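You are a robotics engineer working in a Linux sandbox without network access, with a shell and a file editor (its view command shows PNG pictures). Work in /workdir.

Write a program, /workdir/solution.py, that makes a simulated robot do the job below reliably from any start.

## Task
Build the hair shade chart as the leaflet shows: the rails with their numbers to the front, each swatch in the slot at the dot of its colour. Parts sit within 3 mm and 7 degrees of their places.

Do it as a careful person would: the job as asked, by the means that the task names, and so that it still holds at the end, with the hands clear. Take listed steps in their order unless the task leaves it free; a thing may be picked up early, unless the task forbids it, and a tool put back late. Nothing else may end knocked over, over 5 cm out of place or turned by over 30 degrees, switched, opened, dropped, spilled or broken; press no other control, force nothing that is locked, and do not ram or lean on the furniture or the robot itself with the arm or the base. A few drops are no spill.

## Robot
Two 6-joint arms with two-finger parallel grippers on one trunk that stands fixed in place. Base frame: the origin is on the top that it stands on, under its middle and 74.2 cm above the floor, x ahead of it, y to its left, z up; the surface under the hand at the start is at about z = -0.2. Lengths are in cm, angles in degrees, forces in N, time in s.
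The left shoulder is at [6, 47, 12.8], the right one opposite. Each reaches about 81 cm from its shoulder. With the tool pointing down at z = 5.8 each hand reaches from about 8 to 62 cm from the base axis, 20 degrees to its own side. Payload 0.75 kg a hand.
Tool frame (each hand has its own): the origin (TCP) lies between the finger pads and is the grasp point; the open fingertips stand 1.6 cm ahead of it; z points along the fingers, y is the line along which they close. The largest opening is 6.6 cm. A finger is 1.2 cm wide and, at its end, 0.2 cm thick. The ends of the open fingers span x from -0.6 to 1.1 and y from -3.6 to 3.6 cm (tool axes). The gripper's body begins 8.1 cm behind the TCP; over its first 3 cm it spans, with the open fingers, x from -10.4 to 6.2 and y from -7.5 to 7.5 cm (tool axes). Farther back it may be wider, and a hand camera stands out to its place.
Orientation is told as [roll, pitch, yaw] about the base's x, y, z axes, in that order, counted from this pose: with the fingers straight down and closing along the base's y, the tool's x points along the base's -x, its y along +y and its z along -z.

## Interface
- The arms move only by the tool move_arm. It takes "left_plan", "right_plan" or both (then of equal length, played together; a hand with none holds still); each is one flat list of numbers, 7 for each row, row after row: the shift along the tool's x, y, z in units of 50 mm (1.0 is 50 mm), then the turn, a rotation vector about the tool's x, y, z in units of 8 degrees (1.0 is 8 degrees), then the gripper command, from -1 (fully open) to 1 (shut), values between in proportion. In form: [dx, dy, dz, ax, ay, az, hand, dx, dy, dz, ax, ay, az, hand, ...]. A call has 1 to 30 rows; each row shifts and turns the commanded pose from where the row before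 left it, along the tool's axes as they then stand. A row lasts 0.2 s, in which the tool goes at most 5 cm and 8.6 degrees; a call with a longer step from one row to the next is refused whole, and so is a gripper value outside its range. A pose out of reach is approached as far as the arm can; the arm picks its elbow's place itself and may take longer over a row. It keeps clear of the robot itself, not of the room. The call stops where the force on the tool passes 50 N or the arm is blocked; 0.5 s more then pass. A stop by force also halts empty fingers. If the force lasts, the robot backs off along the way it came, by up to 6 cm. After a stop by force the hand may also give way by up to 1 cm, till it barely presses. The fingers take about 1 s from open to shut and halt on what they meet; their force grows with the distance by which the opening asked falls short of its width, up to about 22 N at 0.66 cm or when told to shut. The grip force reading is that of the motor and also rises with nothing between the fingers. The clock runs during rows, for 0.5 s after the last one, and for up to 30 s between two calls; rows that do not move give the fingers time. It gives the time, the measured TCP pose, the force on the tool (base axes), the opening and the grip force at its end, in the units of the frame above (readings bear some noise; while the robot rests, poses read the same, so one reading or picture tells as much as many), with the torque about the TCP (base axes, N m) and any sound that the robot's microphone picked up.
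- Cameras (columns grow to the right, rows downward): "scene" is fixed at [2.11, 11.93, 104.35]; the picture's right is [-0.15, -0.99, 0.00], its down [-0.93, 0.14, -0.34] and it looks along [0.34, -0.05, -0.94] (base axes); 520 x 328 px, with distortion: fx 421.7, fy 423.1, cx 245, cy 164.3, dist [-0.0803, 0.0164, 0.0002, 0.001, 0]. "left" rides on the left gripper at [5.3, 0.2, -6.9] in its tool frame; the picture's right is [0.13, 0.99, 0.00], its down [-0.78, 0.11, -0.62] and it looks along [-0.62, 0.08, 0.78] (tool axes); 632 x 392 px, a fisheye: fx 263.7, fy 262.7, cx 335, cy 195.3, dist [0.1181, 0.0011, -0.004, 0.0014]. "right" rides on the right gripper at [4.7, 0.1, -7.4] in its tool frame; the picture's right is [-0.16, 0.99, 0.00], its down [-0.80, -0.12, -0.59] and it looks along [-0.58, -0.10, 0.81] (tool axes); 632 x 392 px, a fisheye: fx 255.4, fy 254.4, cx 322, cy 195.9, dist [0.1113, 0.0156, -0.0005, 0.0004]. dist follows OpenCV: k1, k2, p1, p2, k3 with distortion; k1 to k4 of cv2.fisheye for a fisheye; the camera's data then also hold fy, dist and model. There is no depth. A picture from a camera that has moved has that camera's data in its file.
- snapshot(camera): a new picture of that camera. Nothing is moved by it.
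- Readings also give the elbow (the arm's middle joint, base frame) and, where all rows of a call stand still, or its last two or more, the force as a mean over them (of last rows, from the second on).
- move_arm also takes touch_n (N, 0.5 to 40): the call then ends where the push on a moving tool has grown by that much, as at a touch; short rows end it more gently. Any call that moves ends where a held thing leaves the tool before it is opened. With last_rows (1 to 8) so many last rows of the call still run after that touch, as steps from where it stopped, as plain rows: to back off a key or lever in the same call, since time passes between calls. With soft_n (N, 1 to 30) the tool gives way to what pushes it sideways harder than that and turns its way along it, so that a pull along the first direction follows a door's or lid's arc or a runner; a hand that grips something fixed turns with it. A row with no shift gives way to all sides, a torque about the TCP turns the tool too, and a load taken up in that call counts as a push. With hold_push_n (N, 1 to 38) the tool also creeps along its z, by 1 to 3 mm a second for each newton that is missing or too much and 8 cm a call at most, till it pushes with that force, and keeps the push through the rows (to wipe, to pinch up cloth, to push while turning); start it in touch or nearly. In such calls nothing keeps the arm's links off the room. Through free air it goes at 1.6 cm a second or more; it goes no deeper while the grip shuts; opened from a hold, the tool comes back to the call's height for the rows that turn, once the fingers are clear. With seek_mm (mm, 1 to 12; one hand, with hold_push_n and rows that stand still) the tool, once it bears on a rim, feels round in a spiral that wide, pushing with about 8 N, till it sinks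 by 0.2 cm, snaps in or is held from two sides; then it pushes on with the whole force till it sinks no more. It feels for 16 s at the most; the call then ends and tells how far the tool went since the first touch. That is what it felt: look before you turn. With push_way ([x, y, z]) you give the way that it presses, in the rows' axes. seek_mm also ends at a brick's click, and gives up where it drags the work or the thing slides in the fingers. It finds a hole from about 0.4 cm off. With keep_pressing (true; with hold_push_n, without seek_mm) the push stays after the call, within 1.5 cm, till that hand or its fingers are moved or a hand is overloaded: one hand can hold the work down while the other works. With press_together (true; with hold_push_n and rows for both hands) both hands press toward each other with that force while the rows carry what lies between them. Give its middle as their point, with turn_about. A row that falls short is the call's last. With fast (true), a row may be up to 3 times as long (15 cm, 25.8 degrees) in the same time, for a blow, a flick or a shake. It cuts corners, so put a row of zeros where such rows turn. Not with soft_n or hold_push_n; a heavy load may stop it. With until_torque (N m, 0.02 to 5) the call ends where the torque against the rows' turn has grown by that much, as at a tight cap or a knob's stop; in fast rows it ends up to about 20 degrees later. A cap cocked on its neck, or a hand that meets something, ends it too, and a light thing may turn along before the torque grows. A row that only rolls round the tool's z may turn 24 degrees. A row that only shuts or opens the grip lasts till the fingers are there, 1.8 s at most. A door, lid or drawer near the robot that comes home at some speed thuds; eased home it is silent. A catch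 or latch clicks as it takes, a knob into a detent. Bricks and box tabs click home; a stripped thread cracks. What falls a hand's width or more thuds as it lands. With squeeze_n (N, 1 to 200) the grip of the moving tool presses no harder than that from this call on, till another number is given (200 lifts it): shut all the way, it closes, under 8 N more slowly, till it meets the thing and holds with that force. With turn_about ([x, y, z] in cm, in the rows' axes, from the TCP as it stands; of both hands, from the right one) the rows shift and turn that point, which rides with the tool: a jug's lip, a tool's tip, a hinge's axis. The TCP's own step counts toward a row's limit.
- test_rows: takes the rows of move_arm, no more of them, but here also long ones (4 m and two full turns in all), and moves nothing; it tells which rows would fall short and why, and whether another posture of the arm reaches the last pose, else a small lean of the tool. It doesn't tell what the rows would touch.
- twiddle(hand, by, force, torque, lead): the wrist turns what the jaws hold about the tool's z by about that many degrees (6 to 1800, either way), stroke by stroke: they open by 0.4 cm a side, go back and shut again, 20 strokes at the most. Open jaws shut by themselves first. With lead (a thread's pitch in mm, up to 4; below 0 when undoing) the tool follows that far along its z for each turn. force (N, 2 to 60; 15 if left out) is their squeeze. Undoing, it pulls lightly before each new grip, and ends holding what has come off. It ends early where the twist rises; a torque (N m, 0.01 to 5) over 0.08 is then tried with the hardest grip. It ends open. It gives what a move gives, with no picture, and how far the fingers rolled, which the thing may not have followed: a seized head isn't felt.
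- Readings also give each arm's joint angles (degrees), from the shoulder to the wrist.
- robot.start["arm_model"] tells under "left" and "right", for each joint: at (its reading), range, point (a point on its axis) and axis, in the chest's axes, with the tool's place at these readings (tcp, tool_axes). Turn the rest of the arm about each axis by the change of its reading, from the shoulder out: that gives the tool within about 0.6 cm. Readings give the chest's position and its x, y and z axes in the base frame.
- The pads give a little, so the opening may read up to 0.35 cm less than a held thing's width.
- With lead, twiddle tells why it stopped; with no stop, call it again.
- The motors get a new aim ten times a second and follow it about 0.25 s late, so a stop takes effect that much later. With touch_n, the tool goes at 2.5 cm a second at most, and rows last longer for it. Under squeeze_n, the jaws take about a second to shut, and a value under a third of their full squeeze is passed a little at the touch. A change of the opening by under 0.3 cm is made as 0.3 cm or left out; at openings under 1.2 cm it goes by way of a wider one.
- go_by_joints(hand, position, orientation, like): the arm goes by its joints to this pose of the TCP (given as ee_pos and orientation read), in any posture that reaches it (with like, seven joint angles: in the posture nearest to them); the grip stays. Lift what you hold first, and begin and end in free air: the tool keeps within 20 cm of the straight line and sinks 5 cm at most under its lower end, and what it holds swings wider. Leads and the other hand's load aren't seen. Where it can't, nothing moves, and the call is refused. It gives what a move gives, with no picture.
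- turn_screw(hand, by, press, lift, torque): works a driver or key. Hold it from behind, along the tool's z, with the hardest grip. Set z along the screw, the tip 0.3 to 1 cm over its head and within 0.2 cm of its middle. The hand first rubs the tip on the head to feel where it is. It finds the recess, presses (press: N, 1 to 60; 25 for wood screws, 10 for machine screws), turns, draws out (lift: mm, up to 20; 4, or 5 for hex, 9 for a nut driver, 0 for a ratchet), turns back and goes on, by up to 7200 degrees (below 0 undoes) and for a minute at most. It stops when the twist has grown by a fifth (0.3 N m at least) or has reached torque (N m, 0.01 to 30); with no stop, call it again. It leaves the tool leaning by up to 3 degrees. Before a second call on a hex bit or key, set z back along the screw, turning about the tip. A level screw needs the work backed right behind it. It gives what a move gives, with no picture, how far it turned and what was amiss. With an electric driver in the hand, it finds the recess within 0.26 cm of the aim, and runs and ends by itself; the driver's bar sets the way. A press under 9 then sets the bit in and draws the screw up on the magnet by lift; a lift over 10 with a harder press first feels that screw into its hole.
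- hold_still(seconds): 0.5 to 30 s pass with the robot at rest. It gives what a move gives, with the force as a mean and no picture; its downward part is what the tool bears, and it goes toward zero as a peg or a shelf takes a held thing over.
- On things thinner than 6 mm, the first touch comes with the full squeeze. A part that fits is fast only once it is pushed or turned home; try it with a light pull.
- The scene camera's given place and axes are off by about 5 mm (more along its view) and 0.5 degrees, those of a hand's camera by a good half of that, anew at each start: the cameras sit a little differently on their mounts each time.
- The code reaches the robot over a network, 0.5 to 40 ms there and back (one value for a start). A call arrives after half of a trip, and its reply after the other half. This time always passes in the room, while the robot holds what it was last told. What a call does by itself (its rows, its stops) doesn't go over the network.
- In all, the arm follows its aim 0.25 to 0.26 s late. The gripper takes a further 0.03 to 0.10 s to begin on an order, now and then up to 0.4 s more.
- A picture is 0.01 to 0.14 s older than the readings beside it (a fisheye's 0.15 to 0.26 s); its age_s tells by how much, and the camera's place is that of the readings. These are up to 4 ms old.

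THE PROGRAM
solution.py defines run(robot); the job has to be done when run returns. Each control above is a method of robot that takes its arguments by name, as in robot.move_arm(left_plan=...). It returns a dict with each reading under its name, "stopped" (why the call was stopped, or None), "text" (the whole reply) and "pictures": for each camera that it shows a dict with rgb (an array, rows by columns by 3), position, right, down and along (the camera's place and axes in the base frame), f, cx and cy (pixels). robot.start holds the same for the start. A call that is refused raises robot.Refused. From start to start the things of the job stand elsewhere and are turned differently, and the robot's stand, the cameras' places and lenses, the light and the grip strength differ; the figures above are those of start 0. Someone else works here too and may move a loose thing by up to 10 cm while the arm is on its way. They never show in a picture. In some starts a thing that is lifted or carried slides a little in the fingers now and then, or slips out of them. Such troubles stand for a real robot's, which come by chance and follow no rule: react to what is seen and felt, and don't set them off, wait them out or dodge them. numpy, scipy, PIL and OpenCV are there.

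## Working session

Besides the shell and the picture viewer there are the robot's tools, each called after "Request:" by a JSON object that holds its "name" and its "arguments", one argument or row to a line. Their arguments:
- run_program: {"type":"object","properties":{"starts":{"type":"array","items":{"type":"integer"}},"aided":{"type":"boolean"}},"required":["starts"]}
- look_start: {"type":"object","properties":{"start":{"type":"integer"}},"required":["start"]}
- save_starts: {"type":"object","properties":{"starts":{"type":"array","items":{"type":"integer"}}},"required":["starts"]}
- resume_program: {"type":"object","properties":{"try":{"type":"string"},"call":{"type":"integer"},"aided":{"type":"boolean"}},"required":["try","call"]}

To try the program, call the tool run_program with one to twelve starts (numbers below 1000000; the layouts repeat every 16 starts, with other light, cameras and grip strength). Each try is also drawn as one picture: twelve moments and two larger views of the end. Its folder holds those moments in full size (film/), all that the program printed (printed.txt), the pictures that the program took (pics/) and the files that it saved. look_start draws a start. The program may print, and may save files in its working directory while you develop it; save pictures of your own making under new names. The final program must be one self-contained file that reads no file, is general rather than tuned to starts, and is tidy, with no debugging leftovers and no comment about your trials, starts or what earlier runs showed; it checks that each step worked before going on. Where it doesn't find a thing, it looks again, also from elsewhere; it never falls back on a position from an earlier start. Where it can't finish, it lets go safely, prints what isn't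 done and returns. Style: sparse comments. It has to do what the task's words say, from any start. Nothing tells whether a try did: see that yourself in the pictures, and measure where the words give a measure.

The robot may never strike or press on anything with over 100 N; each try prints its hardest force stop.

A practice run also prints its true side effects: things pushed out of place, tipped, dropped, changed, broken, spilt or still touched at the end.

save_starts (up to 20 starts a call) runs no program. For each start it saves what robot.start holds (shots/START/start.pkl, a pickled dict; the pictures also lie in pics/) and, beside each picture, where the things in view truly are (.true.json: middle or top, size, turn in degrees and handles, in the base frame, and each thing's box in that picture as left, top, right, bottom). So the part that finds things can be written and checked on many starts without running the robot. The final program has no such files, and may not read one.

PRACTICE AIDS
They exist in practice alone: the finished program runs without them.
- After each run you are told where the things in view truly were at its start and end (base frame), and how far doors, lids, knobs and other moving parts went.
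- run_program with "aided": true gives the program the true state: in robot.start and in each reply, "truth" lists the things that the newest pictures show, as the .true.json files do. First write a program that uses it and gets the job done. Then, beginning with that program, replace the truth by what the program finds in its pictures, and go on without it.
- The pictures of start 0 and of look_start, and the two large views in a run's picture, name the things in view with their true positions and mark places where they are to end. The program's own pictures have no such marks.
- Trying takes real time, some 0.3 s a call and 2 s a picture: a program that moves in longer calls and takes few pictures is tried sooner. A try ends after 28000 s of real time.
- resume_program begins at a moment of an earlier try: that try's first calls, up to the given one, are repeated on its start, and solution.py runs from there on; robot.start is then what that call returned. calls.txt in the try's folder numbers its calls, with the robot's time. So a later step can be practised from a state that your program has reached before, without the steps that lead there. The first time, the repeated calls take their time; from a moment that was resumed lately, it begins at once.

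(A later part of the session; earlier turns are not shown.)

```bash
cd /workdir && cat src/10_geometry.py src/20_shapes.py src/60_find.py
```

```text
"""Builds the hair shade chart: the header sign, the three rails, then the swatches from the back row to the front.

The arms' readings are too coarse for the fits, so the hand cameras match edge models of all the parts, and one
Kalman filter keeps the parts' poses together with the errors of the arms. Lengths are in cm.
"""
import time
from contextlib import suppress
from itertools import combinations, product

import cv2
import numpy as np
from scipy.ndimage import gaussian_filter1d
from scipy.optimize import linear_sum_assignment
from scipy.spatial import ConvexHull
from scipy.spatial.transform import Rotation

DEG = np.pi / 180
EX, EY, EZ = np.eye(3)
RANDOM = np.random.default_rng(0)


class Setback(Exception):
    """A step did not work."""


# ---------------------------------------------------------------- poses

def pose(R=None, p=(0, 0, 0)):
    T = np.eye(4)
    T[:3, 3] = p
    if R is not None:
        T[:3, :3] = R
    return T


def shift(p):
    return pose(None, p)


def turn(axis, degrees):
    return pose(cv2.Rodrigues(axis * degrees * DEG)[0])


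def about_y(a):
    return np.array([[np.cos(a), 0, np.sin(a)], [0, 1, 0], [-np.sin(a), 0, np.cos(a)]])


def about_z(a):
    return np.array([[np.cos(a), -np.sin(a), 0], [np.sin(a), np.cos(a), 0], [0, 0, 1]])


def inv(T):
    return pose(T[:3, :3].T, -T[:3, :3].T @ T[:3, 3])


def apply(T, P):
    return np.asarray(P, float) @ T[:3, :3].T + T[:3, 3]


def scaled(T, factor):
    return pose(T[:3, :3], T[:3, 3] * factor)


def from_twist(x):
    return pose(cv2.Rodrigues(x[3:])[0], x[:3])


def to_twist(T):
    return np.r_[T[:3, 3], Rotation.from_matrix(T[:3, :3]).as_rotvec()]


def adjoint(T):
    R, A = T[:3, :3], np.zeros((6, 6))
    A[:3, :3] = A[3:, 3:] = R
    A[:3, 3:] = np.cross(T[:3, 3], R.T).T
    return A


def unit(v):
    return v / (np.linalg.norm(v, axis=-1, keepdims=True) + 1e-12)


def tilt_of(T):
    return np.arccos(np.clip(T[2, 2], -1, 1)) / DEG


def toppled(T):
    return tilt_of(T) > 30


def spread(xy, z, tilt, yaw):
    return np.array([xy, xy, z, tilt * DEG, tilt * DEG, yaw * DEG])


# ---------------------------------------------------------------- the kit at its nominal size, and the hand
# Chart frame: origin on the mat under the stand's middle dot, x to the back, y to the left.

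STEP_PITCH, STEP_TOPS = 5.02, (1.32, 3.34, 5.35)
GROOVE, GROOVE_DEPTH = np.array([8.6, 0, 6.86]), 1.66
PEG_Y, PEG_HEIGHT = 11.53, 1.23
RAIL_HALF, RAIL_HEIGHT = 1.887, 1.7
SLOTS = np.array([[0.41, 4.408 * j, RAIL_HEIGHT] for j in (2, 1, 0, -1, -2)])
POCKETS = np.array([(x, 4.82 * j - 28.67, 0) for x in (-8.21, 0.31, 8.84) for j in range(-2, 3)])
SLOT_HALF, SLOT_DEPTH, DOT_X = 0.638, 1.22, -1.09
SIGN_HALF, SIGN_HEIGHT = 0.24, 10.72
FOOT_HALF, FOOT_HEIGHT = np.array([0.587, 0.878]), 2.98
TUFT = np.array([[3.0, 0.8], [4.0, 1.06], [5.1, 1.25], [6.1, 1.28], [7.0, 1.03]])
ON_BACK = pose(np.c_[-EZ, -EX, EY], (0, -3, 0.62))  # how a fallen swatch lies, along y
ON_SIDE = pose(np.c_[EX, -EZ, EY], (0, -3, 0.9)) @ turn(EX, 3.8)
TIP = np.array([0.37, 0, 1.57])
DOWN = np.diag([-1.0, 1, -1, 1])


class Shape:
    """Edge samples and convex solids of a thing. An edge's side is 1 if the face is the brighter, -1 if the darker."""

    def __init__(self):
        self.rows, self.solids, self.frames = np.zeros((0, 18)), [], []

    def edge(self, P, tangent, inward, face, side, slack, beyond=(0, 0, 0)):
        columns = [P, tangent, inward, face, beyond, (side, slack, len(self.rows))]
        self.rows = np.vstack([self.rows, np.hstack([np.broadcast_to(c, (len(P), 3)) for c in columns])])

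    def line(self, a, b, inward, face, side, slack, beyond=(0, 0, 0)):
        a, b = np.array(a, float), np.array(b, float)
        n = int(np.ceil(3 + np.linalg.norm(b - a) / 0.7))
        self.edge(np.linspace(a, b, n + 2)[1:-1], (b - a) / n, inward, face, side, slack, beyond)

    def oval(self, centre, rx, ry, side, slack, n=12):
        a = (np.arange(n) + 0.5) * 2 * np.pi / n
        out = np.c_[rx * np.cos(a), ry * np.sin(a), 0 * a]
        tangent = np.c_[-rx * np.sin(a), ry * np.cos(a), 0 * a] * 2 * np.pi / n
        self.edge(centre + out, tangent, -unit(out), EZ, side, slack)

    def opening(self, centre, hx, hy, slack):
        for out, along in ((hx * EX, hy * EY), (-hx * EX, hy * EY), (hy * EY, hx * EX), (-hy * EY, hx * EX)):
            self.line(centre + out - along, centre + out + along, -unit(out), EZ, -1, slack)

    def solid(self, corners, pitch=0.5):
        """Keeps a convex solid as its planes and as points along its edges."""
        corners = np.array(corners, float)
        planes = ConvexHull(corners).equations
        planes = planes[np.unique(planes.round(4), axis=0, return_index=True)[1]]
        on = np.abs(corners @ planes[:, :3].T + planes[:, 3]) < 1e-6
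        self.solids.append(planes)
        self.frames.append(np.vstack([corners] + [
            np.linspace(corners[i], corners[j], int(np.linalg.norm(corners[i] - corners[j]) / pitch) + 2)[1:-1]
            for i, j in combinations(range(len(corners)), 2) if (on[i] & on[j]).sum() > 1]))

    def block(self, lo, hi):
        self.solid(list(product(*zip(lo, hi))))

    def outline(self, lo, hi, slack, top=0, walls=0, creases=False):
        """The outline of a box; with creases, the whole rim of its top counts too."""
        mid, half = np.add(lo, hi) / 2, np.subtract(hi, lo) / 2
        faces = [s * e for e in (EX, EY, EZ) for s in (1, -1)]
        for face, other in product(faces, faces):
            side = top if face[2] > 0 else walls
            if face @ other == 0 and side is not None:
                at, along = mid + half * (face + other), half * np.cross(face, other)
                self.line(at - along, at + along, -other, face, side, slack,
                          (0, 0, 0) if creases and face[2] > 0 else other)

    def box(self, lo, hi, *style):
        self.block(lo, hi)
        self.outline(lo, hi, *style)


def stand_shape():
    s, half = Shape(), 12.895
    xs, zs = (-7.455, -2.477, 2.534, 7.545, 9.66), (*STEP_TOPS, GROOVE[2])
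    for i, z in enumerate(zs):
        s.block((xs[i], -half, 0), (xs[i + 1], half, z))
        for y in (half, -half):
            out = np.sign(y) * EY
            s.line((xs[i], y, z), (xs[i + 1], y, z), -out, EZ, -1, 0.04, out)
            s.line((xs[i], y, z), (xs[i], y, zs[i - 1] if i else 0), -out, -EX, -1, 0.04, out)
            s.line((xs[i], y, 0), (xs[i + 1], y, 0), EZ, out, -1, 0.06, -EZ)
    for i, z in enumerate(STEP_TOPS):
        x = (i - 1) * STEP_PITCH
        s.oval(np.array([x, 0, z]), 0.79, 0.79, 1, 0.01, 16)
        for y in (PEG_Y, -PEG_Y):
            s.oval(np.array([x, y, z + PEG_HEIGHT]), 0.345, 0.345, 1, 0.03, 8)
            s.block((x - 0.3, y - 0.3, z), (x + 0.3, y + 0.3, z + PEG_HEIGHT + 0.25))
    s.line((xs[0], -half, 0), (xs[0], half, 0), EZ, -EX, -1, 0.06, -EZ)
    s.line((xs[0], -half, zs[0]), (xs[0], half, zs[0]), EX, EZ, -1, 0.04, -EX)
    s.line((xs[4], -half, zs[3]), (xs[4], half, zs[3]), -EX, EZ, -1, 0.04, EX)
    s.opening(GROOVE, 0.32, 10.1, 0.02)
    return s


def bench_shape():
    """The racks, the sign's holder, the room that the leaflet takes and the mat."""
    s = Shape()
    for x in (-8.2, 0.31, 8.83):
        s.box((x - 1.395, -40.47, 0), (x + 1.395, -16.89, 0.96), 0.05, -1, -1)
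    s.box((10.85, 18.08, 0), (13.82, 40.06, 2.23), 0.06, -1, -1)
    s.solid([(x + 0.33 * z, y, z) for x, y, z in product((17, 19), (-30, 20), (0, 36))], 4)
    s.outline((-14.1, -42.9, -0.3), (15.66, 42.9, 0), 0.15, 0, None, True)
    return s


def rail_shape():
    s = Shape()
    s.box((-RAIL_HALF, -12.65, 0), (RAIL_HALF, 12.65, RAIL_HEIGHT), 0.02, 1, None, True)
    for slot in SLOTS:
        s.opening(slot, SLOT_HALF, 0.936, 0.01)
        s.oval(np.r_[DOT_X, slot[1], RAIL_HEIGHT + 0.06], 0.595, 0.595, 0, 0.01)
    for y in (PEG_Y, -PEG_Y):
        s.oval(np.array([0, y, RAIL_HEIGHT]), 0.41, 0.41, -1, 0.01)
    return s


def sign_shape():
    s = Shape()
    s.box((-SIGN_HALF, -10, 0), (SIGN_HALF, 10, SIGN_HEIGHT), 0.02, 1, 0, True)
    for x in (SIGN_HALF, -SIGN_HALF):
        s.line((x, -10, 7.47), (x, 10, 7.47), EZ, np.sign(x) * EX, -1, 0.02)
    return s


def tuft_surface(a, z):
    """Points and normals on the tuft, by angle and height."""
    r, slope = np.interp(z, *TUFT.T), np.interp(z + 0.2, *TUFT.T) / 0.4 - np.interp(z - 0.2, *TUFT.T) / 0.4
    return (np.stack(np.broadcast_arrays(0.53 * r * np.cos(a), r * np.sin(a), z), -1),
            unit(np.stack(np.broadcast_arrays(np.cos(a) / 0.53, np.sin(a), -slope), -1)))


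def swatch_shape():
    s, heights, facet = Shape(), np.linspace(3.4, 6.8, 7), np.pi / 12
    s.box((*-FOOT_HALF, 0), (*FOOT_HALF, FOOT_HEIGHT), 0.015)
    s.oval(7.03 * EZ, 0.358, 0.69, 1, 0.03)
    for a, way in product(np.arange(24) * facet, (0.5, -0.5)):
        P, out = tuft_surface(a, heights)
        s.edge(P, 4 * (tuft_surface(a, heights + 0.1)[0] - P), -out, tuft_surface(a + way * facet, heights)[1], 0, 0.06,
               tuft_surface(a - way * facet, heights)[1])
    s.solid(np.vstack([tuft_surface(np.arange(8) * np.pi / 4, z)[0] for z in (3.2, 5.5, 6.95)]), 1.3)
    return s


def finger_shape(gap, scale):
    """Both fingers in the tool frame, with the outline of their ends."""
    s = Shape()
    for sign in (1, -1):
        def at(points):
            return (np.array(points) + [0, gap / 2, 0]) * [1, sign, 1] * scale
        near, far, far_root, outer, outer_root = at([(0.88, -0.02, 1.57), (-0.13, -0.02, 1.57), (-1.38, 0.33, -1.92),
                                                     (0.88, 0.1, 1.57), (1.37, 1.36, -1.08)])
        s.line(near, far, sign * EY, EX - EZ, -1, 0.01)
        s.line(far, far_root, sign * EY, EX - EZ, -1, 0.01)
        s.line(outer, outer_root, -EX, EX - EZ, -1, 0.03)
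        sections = [list(product(*spans)) for spans in (
            ((-0.15, 0.9), (-0.02, 0.2), [1.6]), ((-2.0, 2.3), (0.42, 2.5), [-3.5]),
            ((-2.4, 3.2), (0.55, 2.7), [-5.2]), ((-2.0, 2.6), (0.6, 2.7), [-8.1]))]
        for lower, upper in zip(sections, sections[1:]):
            s.solid(at(lower + upper))
    return s


def body_shape(camera, scale):
    """The rest of the hand: slide, camera, bracket and wrist."""
    s = Shape()
    for lo, hi in (((-2.0, -7.5, -11.2), (2.6, 7.5, -7.3)), (camera + (-2.5, -1.2, -2.5), camera + (1.4, 1.2, 0.2)),
                   ((-10.6, -2.4, -14.5), (-2.0, 2.4, -10.2)), ((-4, -4, -24), (4, 4, -11.2))):
        s.block(np.multiply(lo, scale), np.multiply(hi, scale))
    return s


def mast_shape():
    """The room that the robot's own mast takes, in the base frame."""
    s = Shape()
    s.solid(list(product((-8, 5), (-5, 5), (0, 60))), 4)
    return s


def posture_of(T):
    return ON_BACK if abs(T[2, 0]) > abs(T[2, 1]) else ON_SIDE


BENCH, STAND, MAST = bench_shape(), stand_shape(), mast_shape()
RAIL, SIGN, SWATCH = rail_shape(), sign_shape(), swatch_shape()


# ---------------------------------------------------------------- finding the things

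# Colour of each shade's dot and of its tuft, by rail from the front to the back.
SHADES = {
    'natural': {'black': ((51, 44, 44), (13, 13, 14)), 'brown': ((112, 70, 50), (48, 28, 19)),
                'gold': ((197, 143, 70), (93, 60, 20)), 'beige': ((220, 188, 149), (131, 107, 77)),
                'white': ((235, 222, 211), (139, 134, 128))},
    'warm': {'red': ((188, 49, 55), (89, 13, 16)), 'orange': ((232, 117, 55), (124, 43, 12)),
             'yellow': ((241, 209, 78), (134, 106, 16)), 'pink': ((238, 143, 181), (145, 68, 97)),
             'cream': ((238, 222, 187), (134, 120, 89))},
    'cool': {'purple': ((134, 69, 168), (48, 18, 75)), 'blue': ((65, 101, 191), (16, 28, 87)),
             'teal': ((53, 176, 177), (10, 79, 83)), 'green': ((88, 168, 78), (23, 75, 21)),
             'grey': ((176, 171, 173), (74, 75, 79))}}

FALLEN, TUMBLED = np.array([0.5, 0.5, 0.42, 3.2 * DEG, 8.2 * DEG, 2 * DEG]), spread(0.35, 0.3, 7, 10)


def least_match(shape):
    """A rail also matches fairly well where it is off by one slot."""
    return {SWATCH: 0.48, SIGN: 0.62, RAIL: 0.72}[shape]


def viewpoint(x, y, z, yaw=0, pitch=0):
    return shift((x, y, z)) @ turn(EZ, yaw) @ turn(EY, pitch) @ DOWN


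def find_stand(world, arm):
    """Sets the chart frame on the large dark patch that the stand's edges fit."""
    view = arm.snapshot()
    bright = np.clip(cv2.blur(view.rgb.mean(2), (3, 3)) / np.percentile(view.rgb, 75), 0.2, 0.55)
    inside = [(x, y, z) for x, z in ((-6, 1.3), (-3.5, 1.3), (0, 3.3), (4, 5.3), (8, 6.8)) for y in range(-11, 12, 2)]
    around = [(-9.5, y, 0) for y in range(-12, 13, 2)] + [(x, y, 0) for x in range(-7, 4, 2) for y in (-14.3, 14.3)]
    places = flat_poses(np.arange(20, 48, 0.8), np.arange(-18, 22, 0.8), np.arange(-24, 25, 3))
    T, merit = (inv(view.read) @ places)[:, :3], 0
    for points, sign in ((inside, -1), (around, 1)):
        for point in points:
            at = view.pixel(view.project(T @ (*point, world.scale())))
            merit += sign * np.where(view.beside_fingers[at], bright[at], 0.375) / len(points)
    before = world.memory()
    trials = [(0.5, before)]
    for place in distinct(places, merit, 2.0, 4):
        world.recall(before)
        world.origin = inv(shift(0.4 * EZ) @ place)
        world.fuse(view, arm)
        trials.append((world.stand.match, world.memory()))
    world.recall(max(trials, key=lambda trial: trial[0])[1])
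    return world.stand.match > 0.5


def flat_poses(xs, ys, yaws):
    poses = np.array([turn(EZ, yaw) for yaw in yaws])[None].repeat(len(xs) * len(ys), 0)
    poses[:, :, :2, 3] += np.array(list(product(xs, ys)))[:, None]
    return poses.reshape(-1, 4, 4)


def fallen_poses(poses, ground, halves, steepest):
    """These flat poses of a rectangle, raised and tilted till it lies on the ground's things with its middle lowest."""
    def cells(P):
        return np.clip(4 * (P[..., :2] + 64), 0, 511).astype(np.int32)

    relief, fallen = np.zeros((512, 512), np.float32), []
    for P in sorted((apply(T, frame) for shape, T in ground for frame in shape.frames), key=lambda P: P[:, 2].max()):
        cv2.fillConvexPoly(relief, cv2.convexHull(cells(P)), P[:, 2].max())
    xs, ys = (np.linspace(0.15 - half, half - 0.15, int(3 * half) + 1) for half in halves)
    slopes = np.tan(np.arange(-40, 41, 10) * DEG), np.tan(np.linspace(-steepest, steepest, 29) * DEG)
    for flat in np.array_split(poses, len(poses) // 400 + 1):
        at = cells(np.array(list(product(xs, ys, [0], [1]))) @ flat.transpose(0, 2, 1))
        height = relief[at[..., 1], at[..., 0]].reshape(-1, 1, len(xs), len(ys))
        height = (height - np.outer(slopes[0], xs)[..., None]).max(2, keepdims=True)
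        height = (height - np.outer(slopes[1], ys)).max(3).reshape(len(flat), -1)
        angles = np.arctan(np.array(list(product(*slopes)))[height.argmin(1)]) * (-1, 1)
        lying = flat.copy()
        lying[:, :3, :3] = flat[:, :3, :3] @ Rotation.from_euler('yx', angles).as_matrix()
        lying[:, 2, 3] = height.min(1)
        fallen.append(lying[(0.3 < lying[:, 2, 3]) & (lying[:, 2, 3] < 9)])
    return np.vstack(fallen)


def distinct(poses, merit, apart, count):
    """The best poses, no two of them alike."""
    poses, kept = poses[np.argsort(-merit)[:200 * count]], []
    while len(poses) and len(kept) < count:
        kept.append(poses[0])
        change = (poses - poses[0])[:, :3]
        moved = np.maximum(*np.linalg.norm([change[..., 3], 4 * change[..., 2]], axis=2))
        poses = poses[(moved > apart) | (np.abs(change[..., :3]).max((1, 2)) > 1.2)]
    return np.array(kept)


def likeness(shape, poses, views, tolerance, share=1.0):
    """How well the pictures' edges fit the shape at each pose, to within so many cm."""
    rows = shape.rows[RANDOM.random(len(shape.rows)) < share]
    good, total = np.zeros((2, len(poses)))
    for view, part in product(views, np.array_split(np.arange(len(poses)), len(poses) // 400 + 1)):
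        T = inv(view.camera) @ poses[part]
        i, k = np.nonzero(facing(rows, -np.einsum('nij,ni->nj', T[:, :3, :3], T[:, :3, 3])))
        P = np.einsum('nij,nj->ni', T[i, :3, :3], rows[k, :3]) + T[i, :3, 3]
        uv = view.project(P)
        ok = view.beside_fingers[view.pixel(uv)]
        i, k, P, uv = i[ok], k[ok], P[ok], uv[ok]
        tangent, inward = (view.project(P + 0.1 * np.einsum('nij,nj->ni', T[i, :3, :3], rows[k, c:c + 3])) - uv
                           for c in (3, 6))
        d = view.chamfer(uv, across(tangent, inward), rows[k, 15])
        d /= np.maximum(1.8, tolerance * view.focal[0] / np.linalg.norm(P, axis=1))
        weight = np.minimum(np.linalg.norm(tangent, axis=1) * 2.5, 1)
        good[part] += np.bincount(i, weight / (1 + d ** 2), len(part))
        total[part] += np.bincount(i, weight, len(part))
    return good / (total + 15 * share)


def improve(shape, poses, views, sigma, tries=14):
    """Lets each pose climb to the best fit near it; the moves are about the shape's middle."""
    middle, n = shape.frames[0].mean(0), len(poses)
    for size in 0.7 ** np.arange(6):
        moves = RANDOM.normal(size=(n * tries, 6)) * sigma * size
        moves[::tries] = 0
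        trials = poses.repeat(tries, 0)
        turned = trials[:, :3, :3] @ Rotation.from_rotvec(moves[:, 3:]).as_matrix()
        trials[:, :3, 3] += moves[:, :3] + (trials[:, :3, :3] - turned) @ middle
        trials[:, :3, :3] = turned
        merit = likeness(shape, trials, views, sigma[0] * size).reshape(n, tries)
        poses = trials[np.arange(n) * tries + merit.argmax(1)]
    return poses, merit.max(1)


def fit(shape, T, views, screens, sigma):
    """Refines a pose in pictures whose cameras are known; also tells which part of its edges was found."""
    first, edges = T, [e for view in views for e in visible_edges(view, [(shape, T)], screens) if e]
    for reach in (4, 3, 2, 2):
        A, moved = adjoint(T), to_twist(inv(first) @ T)
        for e in edges:
            e.project(T).measure(reach)
        H = sum((A.T @ e.information @ A for e in edges), np.diag(sigma ** -2.0))
        T = T @ from_twist(np.linalg.solve(H, sum(A.T @ e.pull for e in edges) - moved / sigma ** 2))
    return T, sum(e.found for e in edges) / (sum(e.expected for e in edges) + 8)


def outside(points, planes):
    """About how far each point lies outside a convex solid."""
    return (points @ planes[:, :3].T + planes[:, 3]).max(-1)


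def overlap(a, A, b, B):
    core = 0.3 if a is SWATCH and b is not SWATCH else 0.7
    inner = apply(inv(B) @ A, np.vstack([core * frame + (1 - core) * frame.mean(0) for frame in a.frames]))
    return any(outside(inner, planes).min() < 0 for planes in b.solids)


def scan(shape, grids, views, screens, count):
    """Poses near those of the grids that the pictures bear out, with their match: the best first, none overlapping."""
    trials, found = [], []
    for poses, sigma in grids:
        for T in (T for other, T in screens if other is shape):
            poses = poses[outside((inv(T) @ poses)[:, :3] @ (*shape.frames[0].mean(0), 1), shape.solids[0]) > 0.3]
        poses = distinct(poses, likeness(shape, poses, views, 1.2 * sigma[0], 0.35), 3 * sigma[0], 12 + 8 * count)
        poses = distinct(*improve(shape, poses, views, sigma, 10 + 60 // count), 4 * sigma[0], 6 + 2 * count)
        trials += [fit(shape, T, views, screens, sigma + RESTING) for T in poses]
    for T, match in sorted(trials, key=lambda trial: -trial[1]):
        if not any(overlap(shape, T, shape, other) for other, _ in found):
            found.append((T, match))
    return found


def hues(colours, whole_set):
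    """Colours told against the mean of their whole set, which takes out the exposure and the colour cast."""
    logs = np.log(colours / np.mean(whole_set, (0, 1)) + 0.15)
    return logs - 0.8 * logs.mean(2, keepdims=True)


def colour_of(T, points, normals, views, screens):
    samples = []
    for view in views:
        shown = (unit(apply(inv(T), view.camera[:3, 3]) - points) * normals).sum(1) > 0.28
        samples.extend(colours_at(view, apply(T, points[shown]), screens))
    return np.median(samples, 0) if samples else np.full(3, 100.0)


def colour_patches(shape):
    """Points and normals on each of a rail's dots, or on a swatch's tuft."""
    if shape is RAIL:
        square = np.array(list(product((-0.15, 0.15), (-0.15, 0.15), [0])))
        return [(square + (DOT_X, y, z), EZ) for _, y, z in SLOTS]
    points, normals = tuft_surface(np.arange(24)[:, None] * np.pi / 12, np.linspace(4.7, 6.7, 6))
    return [(points.reshape(-1, 3), normals.reshape(-1, 3))]


def same_tuft(colours, swatch):
    """Whether these colours are the one that the swatch showed at first, give or take the sheen."""
    change = colours - swatch.colours[0]
    return (np.ptp(change, axis=-1) < 32) & (np.abs(change.mean(-1) - 22) < 46)


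def tinted(poses, views, swatches):
    """The poses that most often lay the foot on something bright and the tuft on the colour of one of the swatches."""
    votes = np.zeros(len(poses))
    for view in views:
        rgb, T = cv2.blur(view.rgb, (5, 5)), (inv(view.camera) @ poses)[:, :3]
        foot, tuft = rgb.min(2) > 140, np.any([same_tuft(rgb, swatch) for swatch in swatches], 0)
        for z in (0.4, 1, 1.6, 3.6, 4.5, 5.5, 6.5):
            votes += (foot if z < FOOT_HEIGHT else tuft)[view.pixel(view.project(T @ (0, 0, z, 1)))]
    return poses[np.argsort(-votes)[:2500]]


def resembles(swatch, T, views, screens):
    """Whether the pictures show the swatch's tuft and a bright foot at this pose."""
    normals = np.repeat([EX, -EX, EY, -EY], 3, 0)
    foot = normals * (*FOOT_HALF, 0) + np.outer([0.4, 1, 1.4] * 4, EZ)
    return (same_tuft(colour_of(T, *colour_patches(SWATCH)[0], views, screens), swatch)
            and colour_of(T, foot, normals, views, screens).mean() > (130 if toppled(T) else 65))


def identify(world, kind, found, views):
    """Tells by their colours which of the missing rails or swatches were found."""
    shape, missing = kind[0].shape, [thing for thing in kind if thing.rest is None]
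    screens = world.placed() + [(shape, T) for T in found]
    seen = [[colour_of(T, *patch, views, screens) for patch in colour_patches(shape)] for T in found]
    wanted = hues([t.shades for t in missing], [t.shades for t in kind])
    offered = hues(seen, [t.colours for t in kind if t.colours] or seen)
    costs = ((wanted[:, None, :, None] - offered[:, None]) ** 2).sum(4)
    totals = [[c[linear_sum_assignment(c)].sum() for c in row] for row in costs]
    for i, j in zip(*linear_sum_assignment(totals)):
        pocket = [shift(p) for p in POCKETS if near(shape, found[j], shift(p))]
        level = tilt_of(found[j]) < 3 or shape is RAIL
        missing[i].put(*((pocket[0], RACKED) if pocket else (found[j], RESTING if level else TUMBLED / 2)))
        if shape is RAIL and not missing[i].colours:
            for swatch, slot in zip(world.rows[kind.index(missing[i])], linear_sum_assignment(costs[i, j])[1]):
                swatch.seat = SLOTS[slot] - SLOT_DEPTH * EZ
        missing[i].colours = missing[i].colours or seen[j]


def likely_poses(shape, lo, hi, ground):
    """Grids of poses in a region, with their coarseness. With the ground given, the part may have fallen onto it."""
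    def grid(step, yaws, *footprints):
        poses = flat_poses(np.arange(lo[0], hi[0], step), np.arange(lo[1], hi[1], step), yaws)
        return np.vstack([poses] + [fallen_poses(poses, ground, *footprint) for footprint in footprints])

    if shape is SWATCH:
        yield grid(0.6, [-45, 0, 45, 90] if ground else [0]), spread(0.3, 0.02, 0.2, 15)
        if ground:
            lying = grid(0.7, np.r_[0:360:15], ((0.8, 3), 28), ((0.8, 2), 56))
            yield lying @ ON_BACK, TUMBLED * (1, 1, 0.4, 1, 0.3, 1)
            yield lying @ ON_SIDE, TUMBLED * (1, 1, 0.4, 0.3, 1, 1)
            yield grid(0.6, np.r_[-60:91:30], (FOOT_HALF, 14)), TUMBLED
    elif not ground:
        yield grid(1, np.r_[-32:33:4] if shape is SIGN else np.r_[-32:33:4, 148:213:4]), spread(0.5, 0.02, 0.2, 2)
    elif shape is RAIL:
        yield grid(1, np.r_[0:360:4], ((RAIL_HALF, 12.65), 28)), FALLEN
    else:
        upright = grid(1, np.r_[-32:33:4], ((SIGN_HALF, 10), 28))
        yield np.vstack([upright @ turn(EY, lean) for lean in range(-40, 41, 8)]), FALLEN


def find(world, kind, views, lo, hi, ground=None):
    """Looks in a region for the missing ones of these like parts, and tells whether none is left."""
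    def credible(T, match):
        rivals = world.known() if coloured and (toppled(T) or T[2, 3] > 1) else set(world.known()) & {world.stand, *kind}
        if any(overlap(shape, T, other.shape, other.pose()) for other in rivals):
            return False
        if shape is not SWATCH:
            return match > 0.62 and tilt_of(T) < 50
        return (match > (0.48 if T[2, 3] < 0.3 and not toppled(T) else 0.56)
                and (not coloured or any(resembles(swatch, T, views, screens) for swatch in missing)))

    shape, missing, screens = kind[0].shape, [thing for thing in kind if thing.rest is None], world.placed()
    coloured = shape is SWATCH and all(swatch.colours for swatch in missing)
    grids = [(tinted(poses, views, missing) if coloured else poses, sigma)
             for poses, sigma in likely_poses(shape, lo, hi, ground)]
    found = [T for T, match in scan(shape, grids, views, screens, len(missing)) if credible(T, match)][:len(missing)]
    if found and shape is SIGN:
        world.sign.put(found[0], RESTING)
    elif found:
        identify(world, kind, found, views)
    return len(found) == len(missing)


def locate(world, thing, rest, views):
    """Finds how a part lies that should have come to rest at this pose, and its match. It is lost if it is not near."""
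    shape, screens = thing.shape, world.placed([thing])
    raised = np.array([shift(z * EZ) @ rest for z in np.linspace(0, 2, 30)])
    seated = [rest @ turn(EY, lean) for lean in ((0, 3, -3) if shape is SIGN else (0,))]
    trials = [fit(shape, T, views, screens, UNSETTLED)
              for T in [*seated, *distinct(*improve(shape, raised, views, spread(0.6, 0.5, 4, 4)), 0.25, 6)]]
    T, match = max(trials, key=lambda trial: trial[1] + 0.08 * near(shape, trial[0], rest))
    thing.put(T, UNSETTLED / 3)
    thing.mounted = near(shape, T, thing.home())
    if match < least_match(shape) - 0.1:
        thing.lose()
    return match


def near(shape, T, seat):
    """Whether a part is down in its seat, where it may lean a little."""
    off = apply(inv(seat) @ T, shape.frames[0]) - shape.frames[0]
    return abs(off[:, 2].mean()) < 0.32 and (np.abs(off) < (0.9, 0.7, 0.5)).all()
```

```bash
cd /workdir && cat src/70_plan.py src/75_look.py src/50_arm.py
```

```text
# ---------------------------------------------------------------- planning


class Solids:
    """Shapes at their poses, for telling how near they come to others."""

    def __init__(self, placed):
        self.points = [apply(T, frame) for shape, T in placed for frame in shape.frames]
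        self.planes = [planes @ inv(T) for shape, T in placed for planes in shape.solids]
        self.lo, self.hi = np.array([(P.min(0), P.max(0)) for P in self.points]).transpose(1, 0, 2)

    def room(self, placed, most=1.2):
        other = Solids(placed)
        gaps = np.maximum(self.lo[:, None] - other.hi, other.lo - self.hi[:, None]).max(2)
        for i, j in zip(*np.nonzero(gaps < most)):
            if gaps[i, j] < most:
                pairs = (self.points[i], other.planes[j]), (other.points[j], self.planes[i])
                most = min(most, max(gaps[i, j], min(outside(*pair).min() for pair in pairs)))
        return most


class Hold:
    """A way to hold a part. In the grip's frame the fingers close along x and lean along y, away from their arm.

    The camera rides on the arm's side if camera is 1, and on the other one if it is -1.
    """

    def __init__(self, grip, width, spare, lean, camera, cost):
        self.grip, self.width, self.gap = grip, width, width + spare
        self.lean, self.camera, self.cost = lean, camera, cost

    def hand(self, arm, T, height=0):
        attitude = turn(EX, -arm.side * self.lean) @ turn(EZ, -90 * arm.side * self.camera) @ DOWN
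        return T @ self.grip @ shift(height * EZ) @ attitude @ shift(-TIP * arm.world.scale())

    def depth(self, shape):
        """How far the fingertips reach below the part's top."""
        return apply(inv(self.grip), np.vstack(shape.frames))[:, 2].max()


def holds_for(shape, T):
    if shape is SIGN:
        return [Hold(shift((0, y, SIGN_HEIGHT - 2)), 2 * SIGN_HALF, 2.0, lean, camera,
                     abs(lean - 5) / 15 + y / 3 - camera / 2)
                for y, lean, camera in product((0, 2, 4, 6), (0, 10, 18, 25, 32, 40), (1, -1))]
    if shape is RAIL:
        wall = SLOTS[0, 0] - SLOT_HALF + RAIL_HALF
        ways = list(product((0, SLOTS[1, 1]), (0, 6, 12, 20), (1, -1)))
        return ([Hold(shift((0, y, 0.7)), 2 * RAIL_HALF, 0.8, lean, camera, lean / 15 + y / 2 - camera / 2)
                 for y, lean, camera in ways]
                + [Hold(shift((wall / 2 - RAIL_HALF, y - lean / 90, 0.85 + lean / 70)), wall, 0.8, lean, camera,
                        lean / 10 + y / 2 - camera / 2) for y, lean, camera in ways])
    if toppled(T):
        posture = posture_of(T)
        z, foot, tuft = (0.35, 2 * FOOT_HALF[1], 2.5) if posture is ON_BACK else (0.7, 2 * FOOT_HALF[0], 1.3)
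        return [Hold(inv(posture) @ shift((0, y, z + abs(lean) / 250 + abs(roll) / 90)) @ turn(EY, roll), width, spare,
                     lean, camera, abs(lean) / 40 + abs(roll) / 10 + max(y, 0) - spare)
                for (y, width), spare, roll, lean, camera in product(
                    ((-1.5, foot), (2.5, tuft)), (1.3, 0.7), (0, 20, -20), range(-42, 43, 14), (1, -1))]
    return [Hold(shift(z * EZ), 2 * FOOT_HALF[0], spare, lean, camera, abs(lean - 10) / 20 + z / 2 - spare - camera)
            for z, spare, lean, camera in product((2.1, 4.6), (1.0, 0.6), (-10, 0, 10, 18, 25, 32), (1, -1))]


class Fit:
    """How a kind of part goes home.

    Slanted by a roll and a pitch, it lands with its first lead point near the mouth, is drawn to a stop and is then
    levelled, keeping one of the rolls. The mouth lies rim above the seat.
    """

    def __init__(self, leads, rim, slant, rolls, landing, stop, swing, aim):
        self.leads, self.rim, self.slant, self.rolls = np.array(leads), rim, slant, rolls
        self.landing, self.stop, self.swing, self.aim = np.array(landing), np.array(stop), swing, aim

    def pose(self, home, aside, height, slant):
        lead, tilt = self.leads[0], turn(EY, -slant[0]) @ turn(EX, slant[1])
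        return home @ shift(lead + (*aside, self.rim + height)) @ tilt @ shift(-lead)

    def entry_slant(self, roll):
        return max(roll, self.slant[0]), self.slant[1]

    def depth(self, roll):
        return min(self.rim - 0.25, 0.1 + 5 / (roll + 1))

    def tightest(self, home, roll):
        """The poses at which the hand has the least room: where it lets go and where the part lands."""
        return [self.pose(home, (0, 0), -self.depth(roll), (roll, 0)),
                self.pose(home, self.landing, -0.3, self.entry_slant(roll))]

    def miss(self, thing):
        """Where the lead points are, counted from their mouths."""
        return apply(inv(thing.home()) @ thing.pose(), self.leads) - self.leads - self.rim * EZ


def fit_of(shape, arm):
    s = arm.side
    if shape is SIGN:
        return Fit(leads=[-10 * s * EY, 10 * s * EY], rim=GROOVE_DEPTH, slant=(0, 4 * s), rolls=(0,),
                   landing=(0, 0.7 * s), stop=(0, -0.25 * s), swing=0.12, aim=0.05)
    if shape is RAIL:
        return Fit(leads=[-PEG_Y * s * EY, PEG_Y * s * EY], rim=1.42, slant=(0, 3 * s), rolls=(0, 3, 6),
                   landing=(0, 0), stop=(0, 0), swing=0.1, aim=0.08)
    return Fit(leads=[(-FOOT_HALF[0], FOOT_HALF[1] * s, 0)], rim=SLOT_DEPTH, slant=(8, -6 * s), rolls=(0, 3, 5, 7, 9),
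               landing=(0.3, -0.35 * s), stop=(-0.3, 0.3 * s), swing=0, aim=0.15)


def reaches(arm, hand):
    q = arm.joints_for(hand)
    return (arm.chain.stretch(arm.chain.forward(q)) < REACH and abs(q[5]) < 168 * DEG and 20 * DEG < q[4] < WRIST_BEND
            and abs(q[3]) < 100 * DEG)


def approach_cost(arm, shape, hold, poses, obstacles):
    """How tight it is for the hand at these poses of a part and on the way up from the first."""
    hands = [hold.hand(arm, T) for T in poses]
    hands += [hold.hand(arm, poses[0], height) for height in (1.2, 2.5, hold.depth(shape) + 1.5)]
    body = np.vstack(arm.parts(hands[0])[1][0].frames)
    if apply(hands[0], body)[:, 2].min() < 0.7 or not all(reaches(arm, hand) for hand in hands):
        return np.inf
    room = obstacles.room(sum((arm.parts(hand, hold.gap) for hand in hands), []), 0.5)
    reserve = REACH - arm.chain.stretch(arm.world.to_base(hands[len(poses) - 1]))
    return 25 * (0.5 - room) ** 2 + 30 * max(0, 0.05 - room) + max(0, (2.5 if shape is SIGN else 1) - reserve) ** 2


class Plan:
    def __init__(self, cost, arm=None, hold=None, spot=None, roll=0):
        self.cost, self.arm, self.hold, self.spot, self.roll = cost, arm, hold, spot, roll

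    def __lt__(self, other):
        return self.cost < other.cost


def post_of(arm):
    """The pose from which an idle hand watches the stand."""
    return viewpoint(-13, 22 * arm.side, 14, -52 * arm.side, -25)


def plan_carry(world, thing, source, spots=()):
    """The best way to bring a part from a pose to its home, or else to one of some spots on the mat."""
    holds, best = sorted(holds_for(thing.shape, source), key=lambda hold: hold.cost), Plan(np.inf)
    arms = [(arm, world.obstacles([thing], idle.parts(post_of(idle), 6.6)))
            for arm, idle in (world.arms, world.arms[::-1]) if arm.side * source[1, 3] > -13]
    for hold, (arm, obstacles) in product(holds, arms):
        if hold.cost >= best.cost:
            break
        fit = fit_of(thing.shape, arm)
        failures = sum(np.allclose(grip, hold.grip, atol=0.4) for grip in thing.failed_grips)
        first = hold.cost + failures + approach_cost(arm, thing.shape, hold, [source], obstacles)
        for spot, roll in product(spots, [0]) if spots else product([None], fit.rolls):
            if first + roll / 5 < best.cost:
                poses = [spot] if spots else fit.tightest(thing.home(), roll)
                cost = first + roll / 5 + approach_cost(arm, thing.shape, hold, poses, obstacles)
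                best = min(best, Plan(cost, arm, hold, spot, roll))
    return best


def free_spots(world, thing, places):
    obstacles = world.obstacles([thing])
    return [spot for spot in (shift((x, y, 0)) for x, y in places) if obstacles.room([(thing.shape, spot)]) > 1]


def resting_place(world, plan, thing, source):
    """Where to put down a held part that cannot go home: on a free spot of the mat, or else where it came from."""
    def cost(spot):
        return approach_cost(plan.arm, thing.shape, plan.hold, [spot], obstacles) + abs(spot[1, 3]) / 20

    obstacles = world.obstacles([thing])
    places = {SWATCH: product([-11.5], range(-32, 30, 6)), RAIL: product(range(-10, 9, 2), [29]), SIGN: []}
    return min(free_spots(world, thing, places[thing.shape]), key=cost, default=source)


def plan_righting(world, swatch, spot):
    """Stands a fallen swatch up on a spot, or first lays it there if the hand has no room to lean where it is."""
    source, standing = swatch.pose(), [spot @ turn(EZ, yaw) for yaw in (-70, 70, -35, 35, 0)]
    best = plan_carry(world, swatch, source, standing)
    if best.cost > 3.5:
        lying = [spot @ turn(EZ, yaw) @ posture_of(source) for yaw in range(0, 181, 45)]
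        lying = [T for T in lying if plan_carry(world, swatch, T, standing).cost < 3.5]
        best = min(best, plan_carry(world, swatch, source, lying or standing))
    return best


def plan_step(world, thing):
    """The next carry for a part: home if an arm can do that well, or else to a spot on the mat for a new grip."""
    source = thing.pose()
    spots = free_spots(world, thing, product([-11.5], (-2, -8, 4)))[:1] if thing.shape is SWATCH else []
    if toppled(source):
        return plan_righting(world, thing, spots[0]) if spots else Plan(np.inf)
    best = plan_carry(world, thing, source)
    if spots and best.cost > 3.5:
        relay = plan_carry(world, thing, source, spots)
        relay.cost += 3.5 + plan_carry(world, thing, spots[0]).cost
        best = min(best, relay)
    return best


def raised(hand, height):
    return shift(max(0, height - apply(hand, TIP)[2]) * EZ) @ hand


def route(world, arm, goal):
    """The stops of a low way to a pose on which the hand and its load keep clear of everything."""
    start, other = arm.hand(), world.other(arm)
    load = [thing for thing in world.things if thing.holder is arm]
    obstacles, tried = world.obstacles(load, other.parts(other.hand())), []
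    for height in np.arange(min(max(apply(start, TIP)[2], apply(goal, TIP)[2]), 21), 27, 2.5):
        for via in ((), (-3, 14 * arm.side), (-2, 27 * arm.side)):
            stops = [raised(start, height), raised(goal, height)]
            if via:
                stops[1:1] = [pose(stop[:3, :3], (*via, stop[2, 3])) for stop in stops]
            path = arm.path(stops[1:], 2.0, arm.joints_for(stops[0]))
            room = obstacles.room([part for hand in map(arm.hand, path) for part in
                                   arm.parts(hand) + [(thing.shape, hand @ thing.local()) for thing in load]])
            if room > 1:
                return stops + [goal]
            tried.append((room, stops))
    return max(tried, key=lambda trial: trial[0])[1] + [goal]


# ---------------------------------------------------------------- looking around

SHOVED = spread(0.4, 0, 0, 1.5)


def travel(world, arm, goal):
    arm.go(*route(world, arm, goal))


def park(world, arm):
    if np.linalg.norm((post_of(arm) - arm.hand())[:3, 3]) > 3:
        travel(world, arm, post_of(arm))
        arm.open(7)


def tour(world, arm, stops):
    views = []
    for stop in stops:
        travel(world, arm, viewpoint(*stop))
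        if arm.gap < 6:
            arm.open(7)
        views.append(world.look(arm, (world.stand, SHOVED, world.stand.pose())))
    return views


def survey(world):
    """Finds everything and, on the way, the errors of both arms."""
    left, right = world.arms
    right.jump((24, -30, 26))
    for x, y in ((27, 7), (22, 14), (24, 1), (32, 12)):
        left.jump((x, y, 25))
        if find_stand(world, left):
            break
    else:
        raise Setback('the stand was not found')
    for arm, kinds, stops in (
            (left, [([world.sign], (0, 18), (24, 40)), (world.rails, (-18, 20), (14, 39))],
             [(-6, 12, 22, -30), (-2, 14, 21, -80), (0, 31, 21, -90), (-8, 32, 20, -40), (-12, 29, 19),
              (-3, 24, 21, 10)]),
            (right, [(world.swatches, (-17, -48), (17, -12))],
             [(-8, -18, 23, 20), (-2, -16, 19, 80), (0, -32, 20, 85), (-9, -36, 18, 30), (-12, -28, 18),
              (-4, -23, 19, -15), (2, -30, 19)])):
        views = tour(world, arm, stops)
        arm.sight_fingers(views)
        more = [(x, y * arm.side, 18, -yaw * arm.side) for x, y, yaw in
                ((3, 34, 50), (-9, 22, -20), (-14, 33, 15), (5, 23, 10), (-5, 38, 70), (-5, 29, 0))]
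        for kind, lo, hi in kinds:
            while not find(world, kind, views[2:][-6:], lo, hi) and more:
                for thing in kind:
                    thing.rest, thing.colours = None, []
                views += tour(world, arm, [more.pop() for _ in range(3)])


def gone(world, views):
    """The loose parts that these pictures do not show where they were."""
    def support(thing):
        edges = [view.edges[thing] for view in views if thing in view.edges]
        return (sum(e.found for e in edges) + 12) / (sum(e.expected for e in edges) + 15)
    return [thing for thing in world.known()[2:] if not thing.mounted and support(thing) < 0.42]


def found_at_home(world, thing, views):
    """Whether a part that was lost close to its place is seen in it or on it."""
    if thing.seat is None or thing.parent.rest is None or np.linalg.norm(thing.last - thing.home()[:2, 3]) > 6:
        return False
    if locate(world, thing, thing.home(), views) < 0.8 and not thing.mounted:
        thing.lose()
    return thing.rest is not None


def search(world, thing):
    """Looks for a lost part: round the place where it was last, and then all over the mat."""
    kind = [other for other in world.things if other.shape is thing.shape]
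    wider = sorted(((-4, -22), (-2, -36), (-11, -5), (-11, 12), (0, 29)), key=lambda p: np.linalg.norm(p - thing.last))
    for focus in np.array([thing.last, *wider]):
        arm = world.left if focus[1] > 4 else world.right
        park(world, world.other(arm))
        stops = [(*np.clip(focus + ahead * about_z(yaw * DEG)[:2, 0], (-15, -44), (9, 44)), 21, yaw)
                 for yaw, ahead in np.array([(0, -7), (0, 3), (40, -2), (80, -7), (80, 3)]) * (-arm.side, 1)]
        views = tour(world, arm, stops)
        ground, doubted = world.placed(), {other: other.pose() for other in gone(world, views)}
        for other in doubted:
            other.lose()
        if not found_at_home(world, thing, views):
            find(world, kind, views, focus - 14, focus + 14, ground)
        for other, T in doubted.items():
            if other.rest is None:
                locate(world, other, T, views)
        if thing.rest is not None:
            return


# ---------------------------------------------------------------- the arms

REACH, WRIST_BEND = 59.4, 122 * DEG
WOBBLE = np.array([0.025, 0.025, 0.04, 0.04, 0.04, 0.05]) * DEG


class Chain:
    """An arm's kinematics in the base frame. Joints: waist, shoulder, elbow, forearm, wrist, twist."""

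    def __init__(self, start, name):
        model = start['arm_model'][name]
        shoulder, elbow, wrist = np.array(model['point'])[[1, 3, 5]]
        self.shoulder = shoulder @ np.array(start['chest axes']) + start['chest position']
        self.upper, self.fore = np.linalg.norm(elbow - shoulder), np.linalg.norm(wrist - elbow)
        self.wrist = np.array(model['tool_axes']) @ (wrist - model['tcp'])

    def forward(self, q):
        upper = about_z(q[0]) @ about_y(q[1])
        fore = upper @ about_y(q[2])
        R = fore @ about_z(q[3]) @ about_y(q[4]) @ about_z(q[5])
        return pose(R, self.shoulder + self.upper * upper[:, 2] + self.fore * fore[:, 2] - R @ self.wrist)

    def inverse(self, T):
        v, a, b = apply(T, self.wrist) - self.shoulder, self.upper, self.fore
        waist, elbow = np.arctan2(v[1], v[0]), np.arccos(np.clip((v @ v - a * a - b * b) / (2 * a * b), -1, 1))
        shoulder = np.arctan2(np.hypot(v[0], v[1]), v[2]) - np.arctan2(b * np.sin(elbow), a + b * np.cos(elbow))
        R = (about_z(waist) @ about_y(shoulder + elbow)).T @ T[:3, :3]
        return np.array([waist, shoulder, elbow, np.arctan2(R[1, 2], R[0, 2]), np.arccos(np.clip(R[2, 2], -1, 1)),
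                         np.arctan2(R[2, 1], -R[2, 0])])

    def stretch(self, T):
        return np.linalg.norm(apply(T, self.wrist) - self.shoulder)

    def within_reach(self, T):
        out = apply(T, self.wrist) - self.shoulder
        excess = np.hypot(*out[:2]) - np.sqrt((REACH + 0.35) ** 2 - out[2] ** 2)
        return shift(-max(0, excess) * unit(out * (1, 1, 0))) @ T

    def line(self, first, last, speed):
        """Joint angles, row by row, along a straight way that starts and ends gently."""
        start, end = self.forward(first), self.within_reach(self.forward(last))
        last = self.inverse(end)
        n = int(max(np.linalg.norm((end - start)[:3, 3]), np.linalg.norm(last - first) / 2 / DEG) / speed) + 3
        return [self.inverse(self.within_reach(pose(self.forward(first + t * (last - first))[:3, :3],
                                                    (start + t * (end - start))[:3, 3])))
                for t in (1 - np.cos(np.linspace(0, np.pi, n)[1:])) / 2]


def read_pose(position, orientation):
    return pose(Rotation.from_euler('xyz', orientation, degrees=True).as_matrix(), position) @ DOWN


class Arm:
    """Moves a hand to poses of the chart frame, allowing for the errors and the friction of its joints."""

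    def __init__(self, world, name):
        self.world, self.robot, self.state, self.name = world, world.robot, world.state, name
        self.side = 1 if name == 'left' else -1
        self.chain = Chain(self.robot.start, name)
        self.offsets = self.state.add(np.array([1.0, 0.5, 0.6, 2.5, 2.0, 2.2]) * DEG)
        self.wobble = self.state.add(WOBBLE)
        self.bracket = self.state.add(spread(0.25, 0.42, 0.25, 0.25))
        self.block = np.r_[world.block, self.offsets, self.wobble, self.bracket]
        self.grip, self.shapes, self.moved = -1.0, {}, True
        self.aim, angles = self.readings(self.robot.start)
        self.q = self.chain.inverse(self.aim)
        self.zero, self.mount = self.q - angles, inv(self.aim) @ View(self.robot.start['pictures'][name]).read
        self.note(self.robot.start)

    def readings(self, reply):
        angles = np.array(reply[self.name + '_joint angles'])[[0, 1, 3, 4, 5, 6]] * DEG
        return (read_pose(reply[self.name + '_ee_pos'], reply[self.name + '_orientation']),
                angles * [-self.side, 1, 1, -self.side, 1, -self.side])

    def note(self, reply):
        """Takes in a reply. Pose and joint angles are both rounded, and together they tell more than each."""
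        self.gap, self.force = reply[self.name + '_finger_gap'], np.array(reply[self.name + '_wrist_force'])
        T, angles = self.readings(reply)
        q = self.chain.inverse(T)
        J = np.array([to_twist(inv(T) @ self.chain.forward(q + 1e-5 * e)) for e in np.eye(6)]) * 1e5
        J[:, :3] *= 0.1 * DEG / 0.01
        self.joints = q + np.linalg.solve(J @ J.T + np.eye(6), angles + self.zero - q)
        self.read(self.joints)
        self.moved = True

    def read(self, q):
        self.state.renew(self.wobble, WOBBLE, np.exp(-np.abs(q - self.q).max() / (20 * DEG)))
        self.q = q

    def hand(self, q=None):
        x = self.state.x
        return self.world.from_base(self.chain.forward((self.q if q is None else q) + x[self.offsets] + x[self.wobble]))

    def joints_for(self, T):
        return self.chain.inverse(self.world.to_base(T)) - self.state.x[self.offsets] - self.state.x[self.wobble]

    def tips(self):
        return self.hand() @ shift(TIP * self.world.scale())

    def camera(self):
        return self.hand() @ scaled(self.mount @ from_twist(self.state.x[self.bracket]), self.world.scale())

    def parts(self, hand, gap=None):
        """The shapes of the fingers and of the rest of the hand, at a pose."""
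        key = round(20 * (self.gap if gap is None else gap)) / 20, round(self.world.scale(), 2)
        if key not in self.shapes:
            self.shapes[key] = finger_shape(*key), body_shape(self.mount[:3, 3], key[1])
        return [(shape, hand) for shape in self.shapes[key]]

    def snapshot(self):
        time.sleep(0.3)
        view = View(self.robot.snapshot(camera=self.name)['pictures'][self.name])
        self.read(self.chain.inverse(view.read @ inv(self.mount)))
        view.fresh, self.moved = self.moved, False
        view.mask_fingers(*self.parts(inv(self.camera()) @ self.hand())[0])
        return view

    def sight_fingers(self, views):
        """Finds the camera's place on the hand from the fingers, which stay dark in the brightest of many pictures."""
        view, state = self.snapshot(), self.state
        view.rgb = np.max([v.rgb for v in views + [view]], 0)
        rows, prior = finger_shape(self.gap, self.world.scale()).rows, state.x.copy()
        view.camera, edges = self.camera(), Edges(view, rows)
        A = -state.jacobian(self.camera, self.bracket)
        state.explain(A, state.P, lock_on([edges.project(self.hand())], A @ state.P @ A.T))
        for reach in (6, 4, 3, 2):
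            view.camera = self.camera()
            P = state.solve(prior, [(edges.project(self.hand()).measure(reach), A)])
        if edges.found > 0.5 * edges.expected:
            state.P = P
        else:
            state.x = prior

    def play(self, q):
        """Middle and half width of the band in which each joint's command moves while friction holds the joint."""
        load = 0.55 * np.sin(q[1]) + 0.45 * np.sin(q[1] + q[2])
        return (DEG * np.array([0, 0.3 - 1.85 * load, -0.55, 0, -0.17, 0]),
                DEG * np.array([0.29, 0.09 + 0.77 * load, 0.45, 0.08, 0.1, 0.26]))

    def jump(self, position):
        goal = read_pose(position, (0, 0, 0))
        try:
            self.note(self.robot.go_by_joints(hand=self.name, position=list(position), orientation=[0, 0, 0]))
            self.aim = goal
        except self.robot.Refused:
            self.send([goal])

    def send(self, aims, **options):
        """Commands these poses of the base frame, one a row where the steps allow it."""
        rows = []
        for aim in aims + aims[-1:]:
            step = to_twist(inv(self.aim) @ aim)
            for left in range(int(max(np.linalg.norm(step[:3]) / 4.8, np.linalg.norm(step[3:]) / 8 / DEG)) + 1, 0, -1):
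                step = to_twist(inv(self.aim) @ aim) / left
                self.aim = self.aim @ from_twist(step)
                rows += [*np.round(step[:3] / 5, 7), *np.round(step[3:] / DEG / 8, 7), self.grip]
        for i in range(0, len(rows), 210):
            reply = self.robot.move_arm(**{self.name + '_plan': [float(v) for v in rows[i:i + 210]]}, **options)
            self.note(reply)
            if reply['stopped'] or 'would meet' in reply['text']:
                self.settle(0)
                raise Setback(reply['stopped'] or 'the robot is in its own way')

    def settle(self, slack):
        """Takes the command, which drifts and is not told, to lie at this place in each joint's band."""
        self.aim = self.chain.forward(self.joints + self.play(self.joints)[0] + slack)

    def path(self, goals, speed, first):
        path = [first]
        for goal in goals:
            goal = self.world.from_base(self.chain.within_reach(self.world.to_base(goal)))
            path += self.chain.line(path[-1], self.joints_for(goal), speed)
        return [np.r_[q[:4], min(q[4], WRIST_BEND), q[5]] for q in path]

    def go(self, *goals, speed=2.5, free=True):
        """Moves straight from pose to pose, at so many cm a row. In free air the outcome corrects the next move."""
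        chain, path, aims = self.chain, self.path(goals, speed, self.joints), []
        slack = chain.inverse(self.aim) - path[0] - self.play(path[0])[0]
        for before, q in zip(path, path[1:]):
            middle, half = self.play(q)
            slack = np.clip(slack + 15 * (q - before), -half, half)
            aims.append(chain.forward(q + middle + slack))
        self.send(aims, **({'touch_n': 22} if speed < 0.6 else {}))
        if free and self.force[2] > 14:
            raise Setback('the hand is blocked')
        if free:
            self.settle(slack)

    def set_gap(self, gap):
        """Sets the opening that the next rows ask for."""
        self.grip = float(np.clip(1 - gap / self.world.scale() / 3.3, -1, 1))

    def open(self, gap):
        self.set_gap(gap)
        self.send([self.aim])
```

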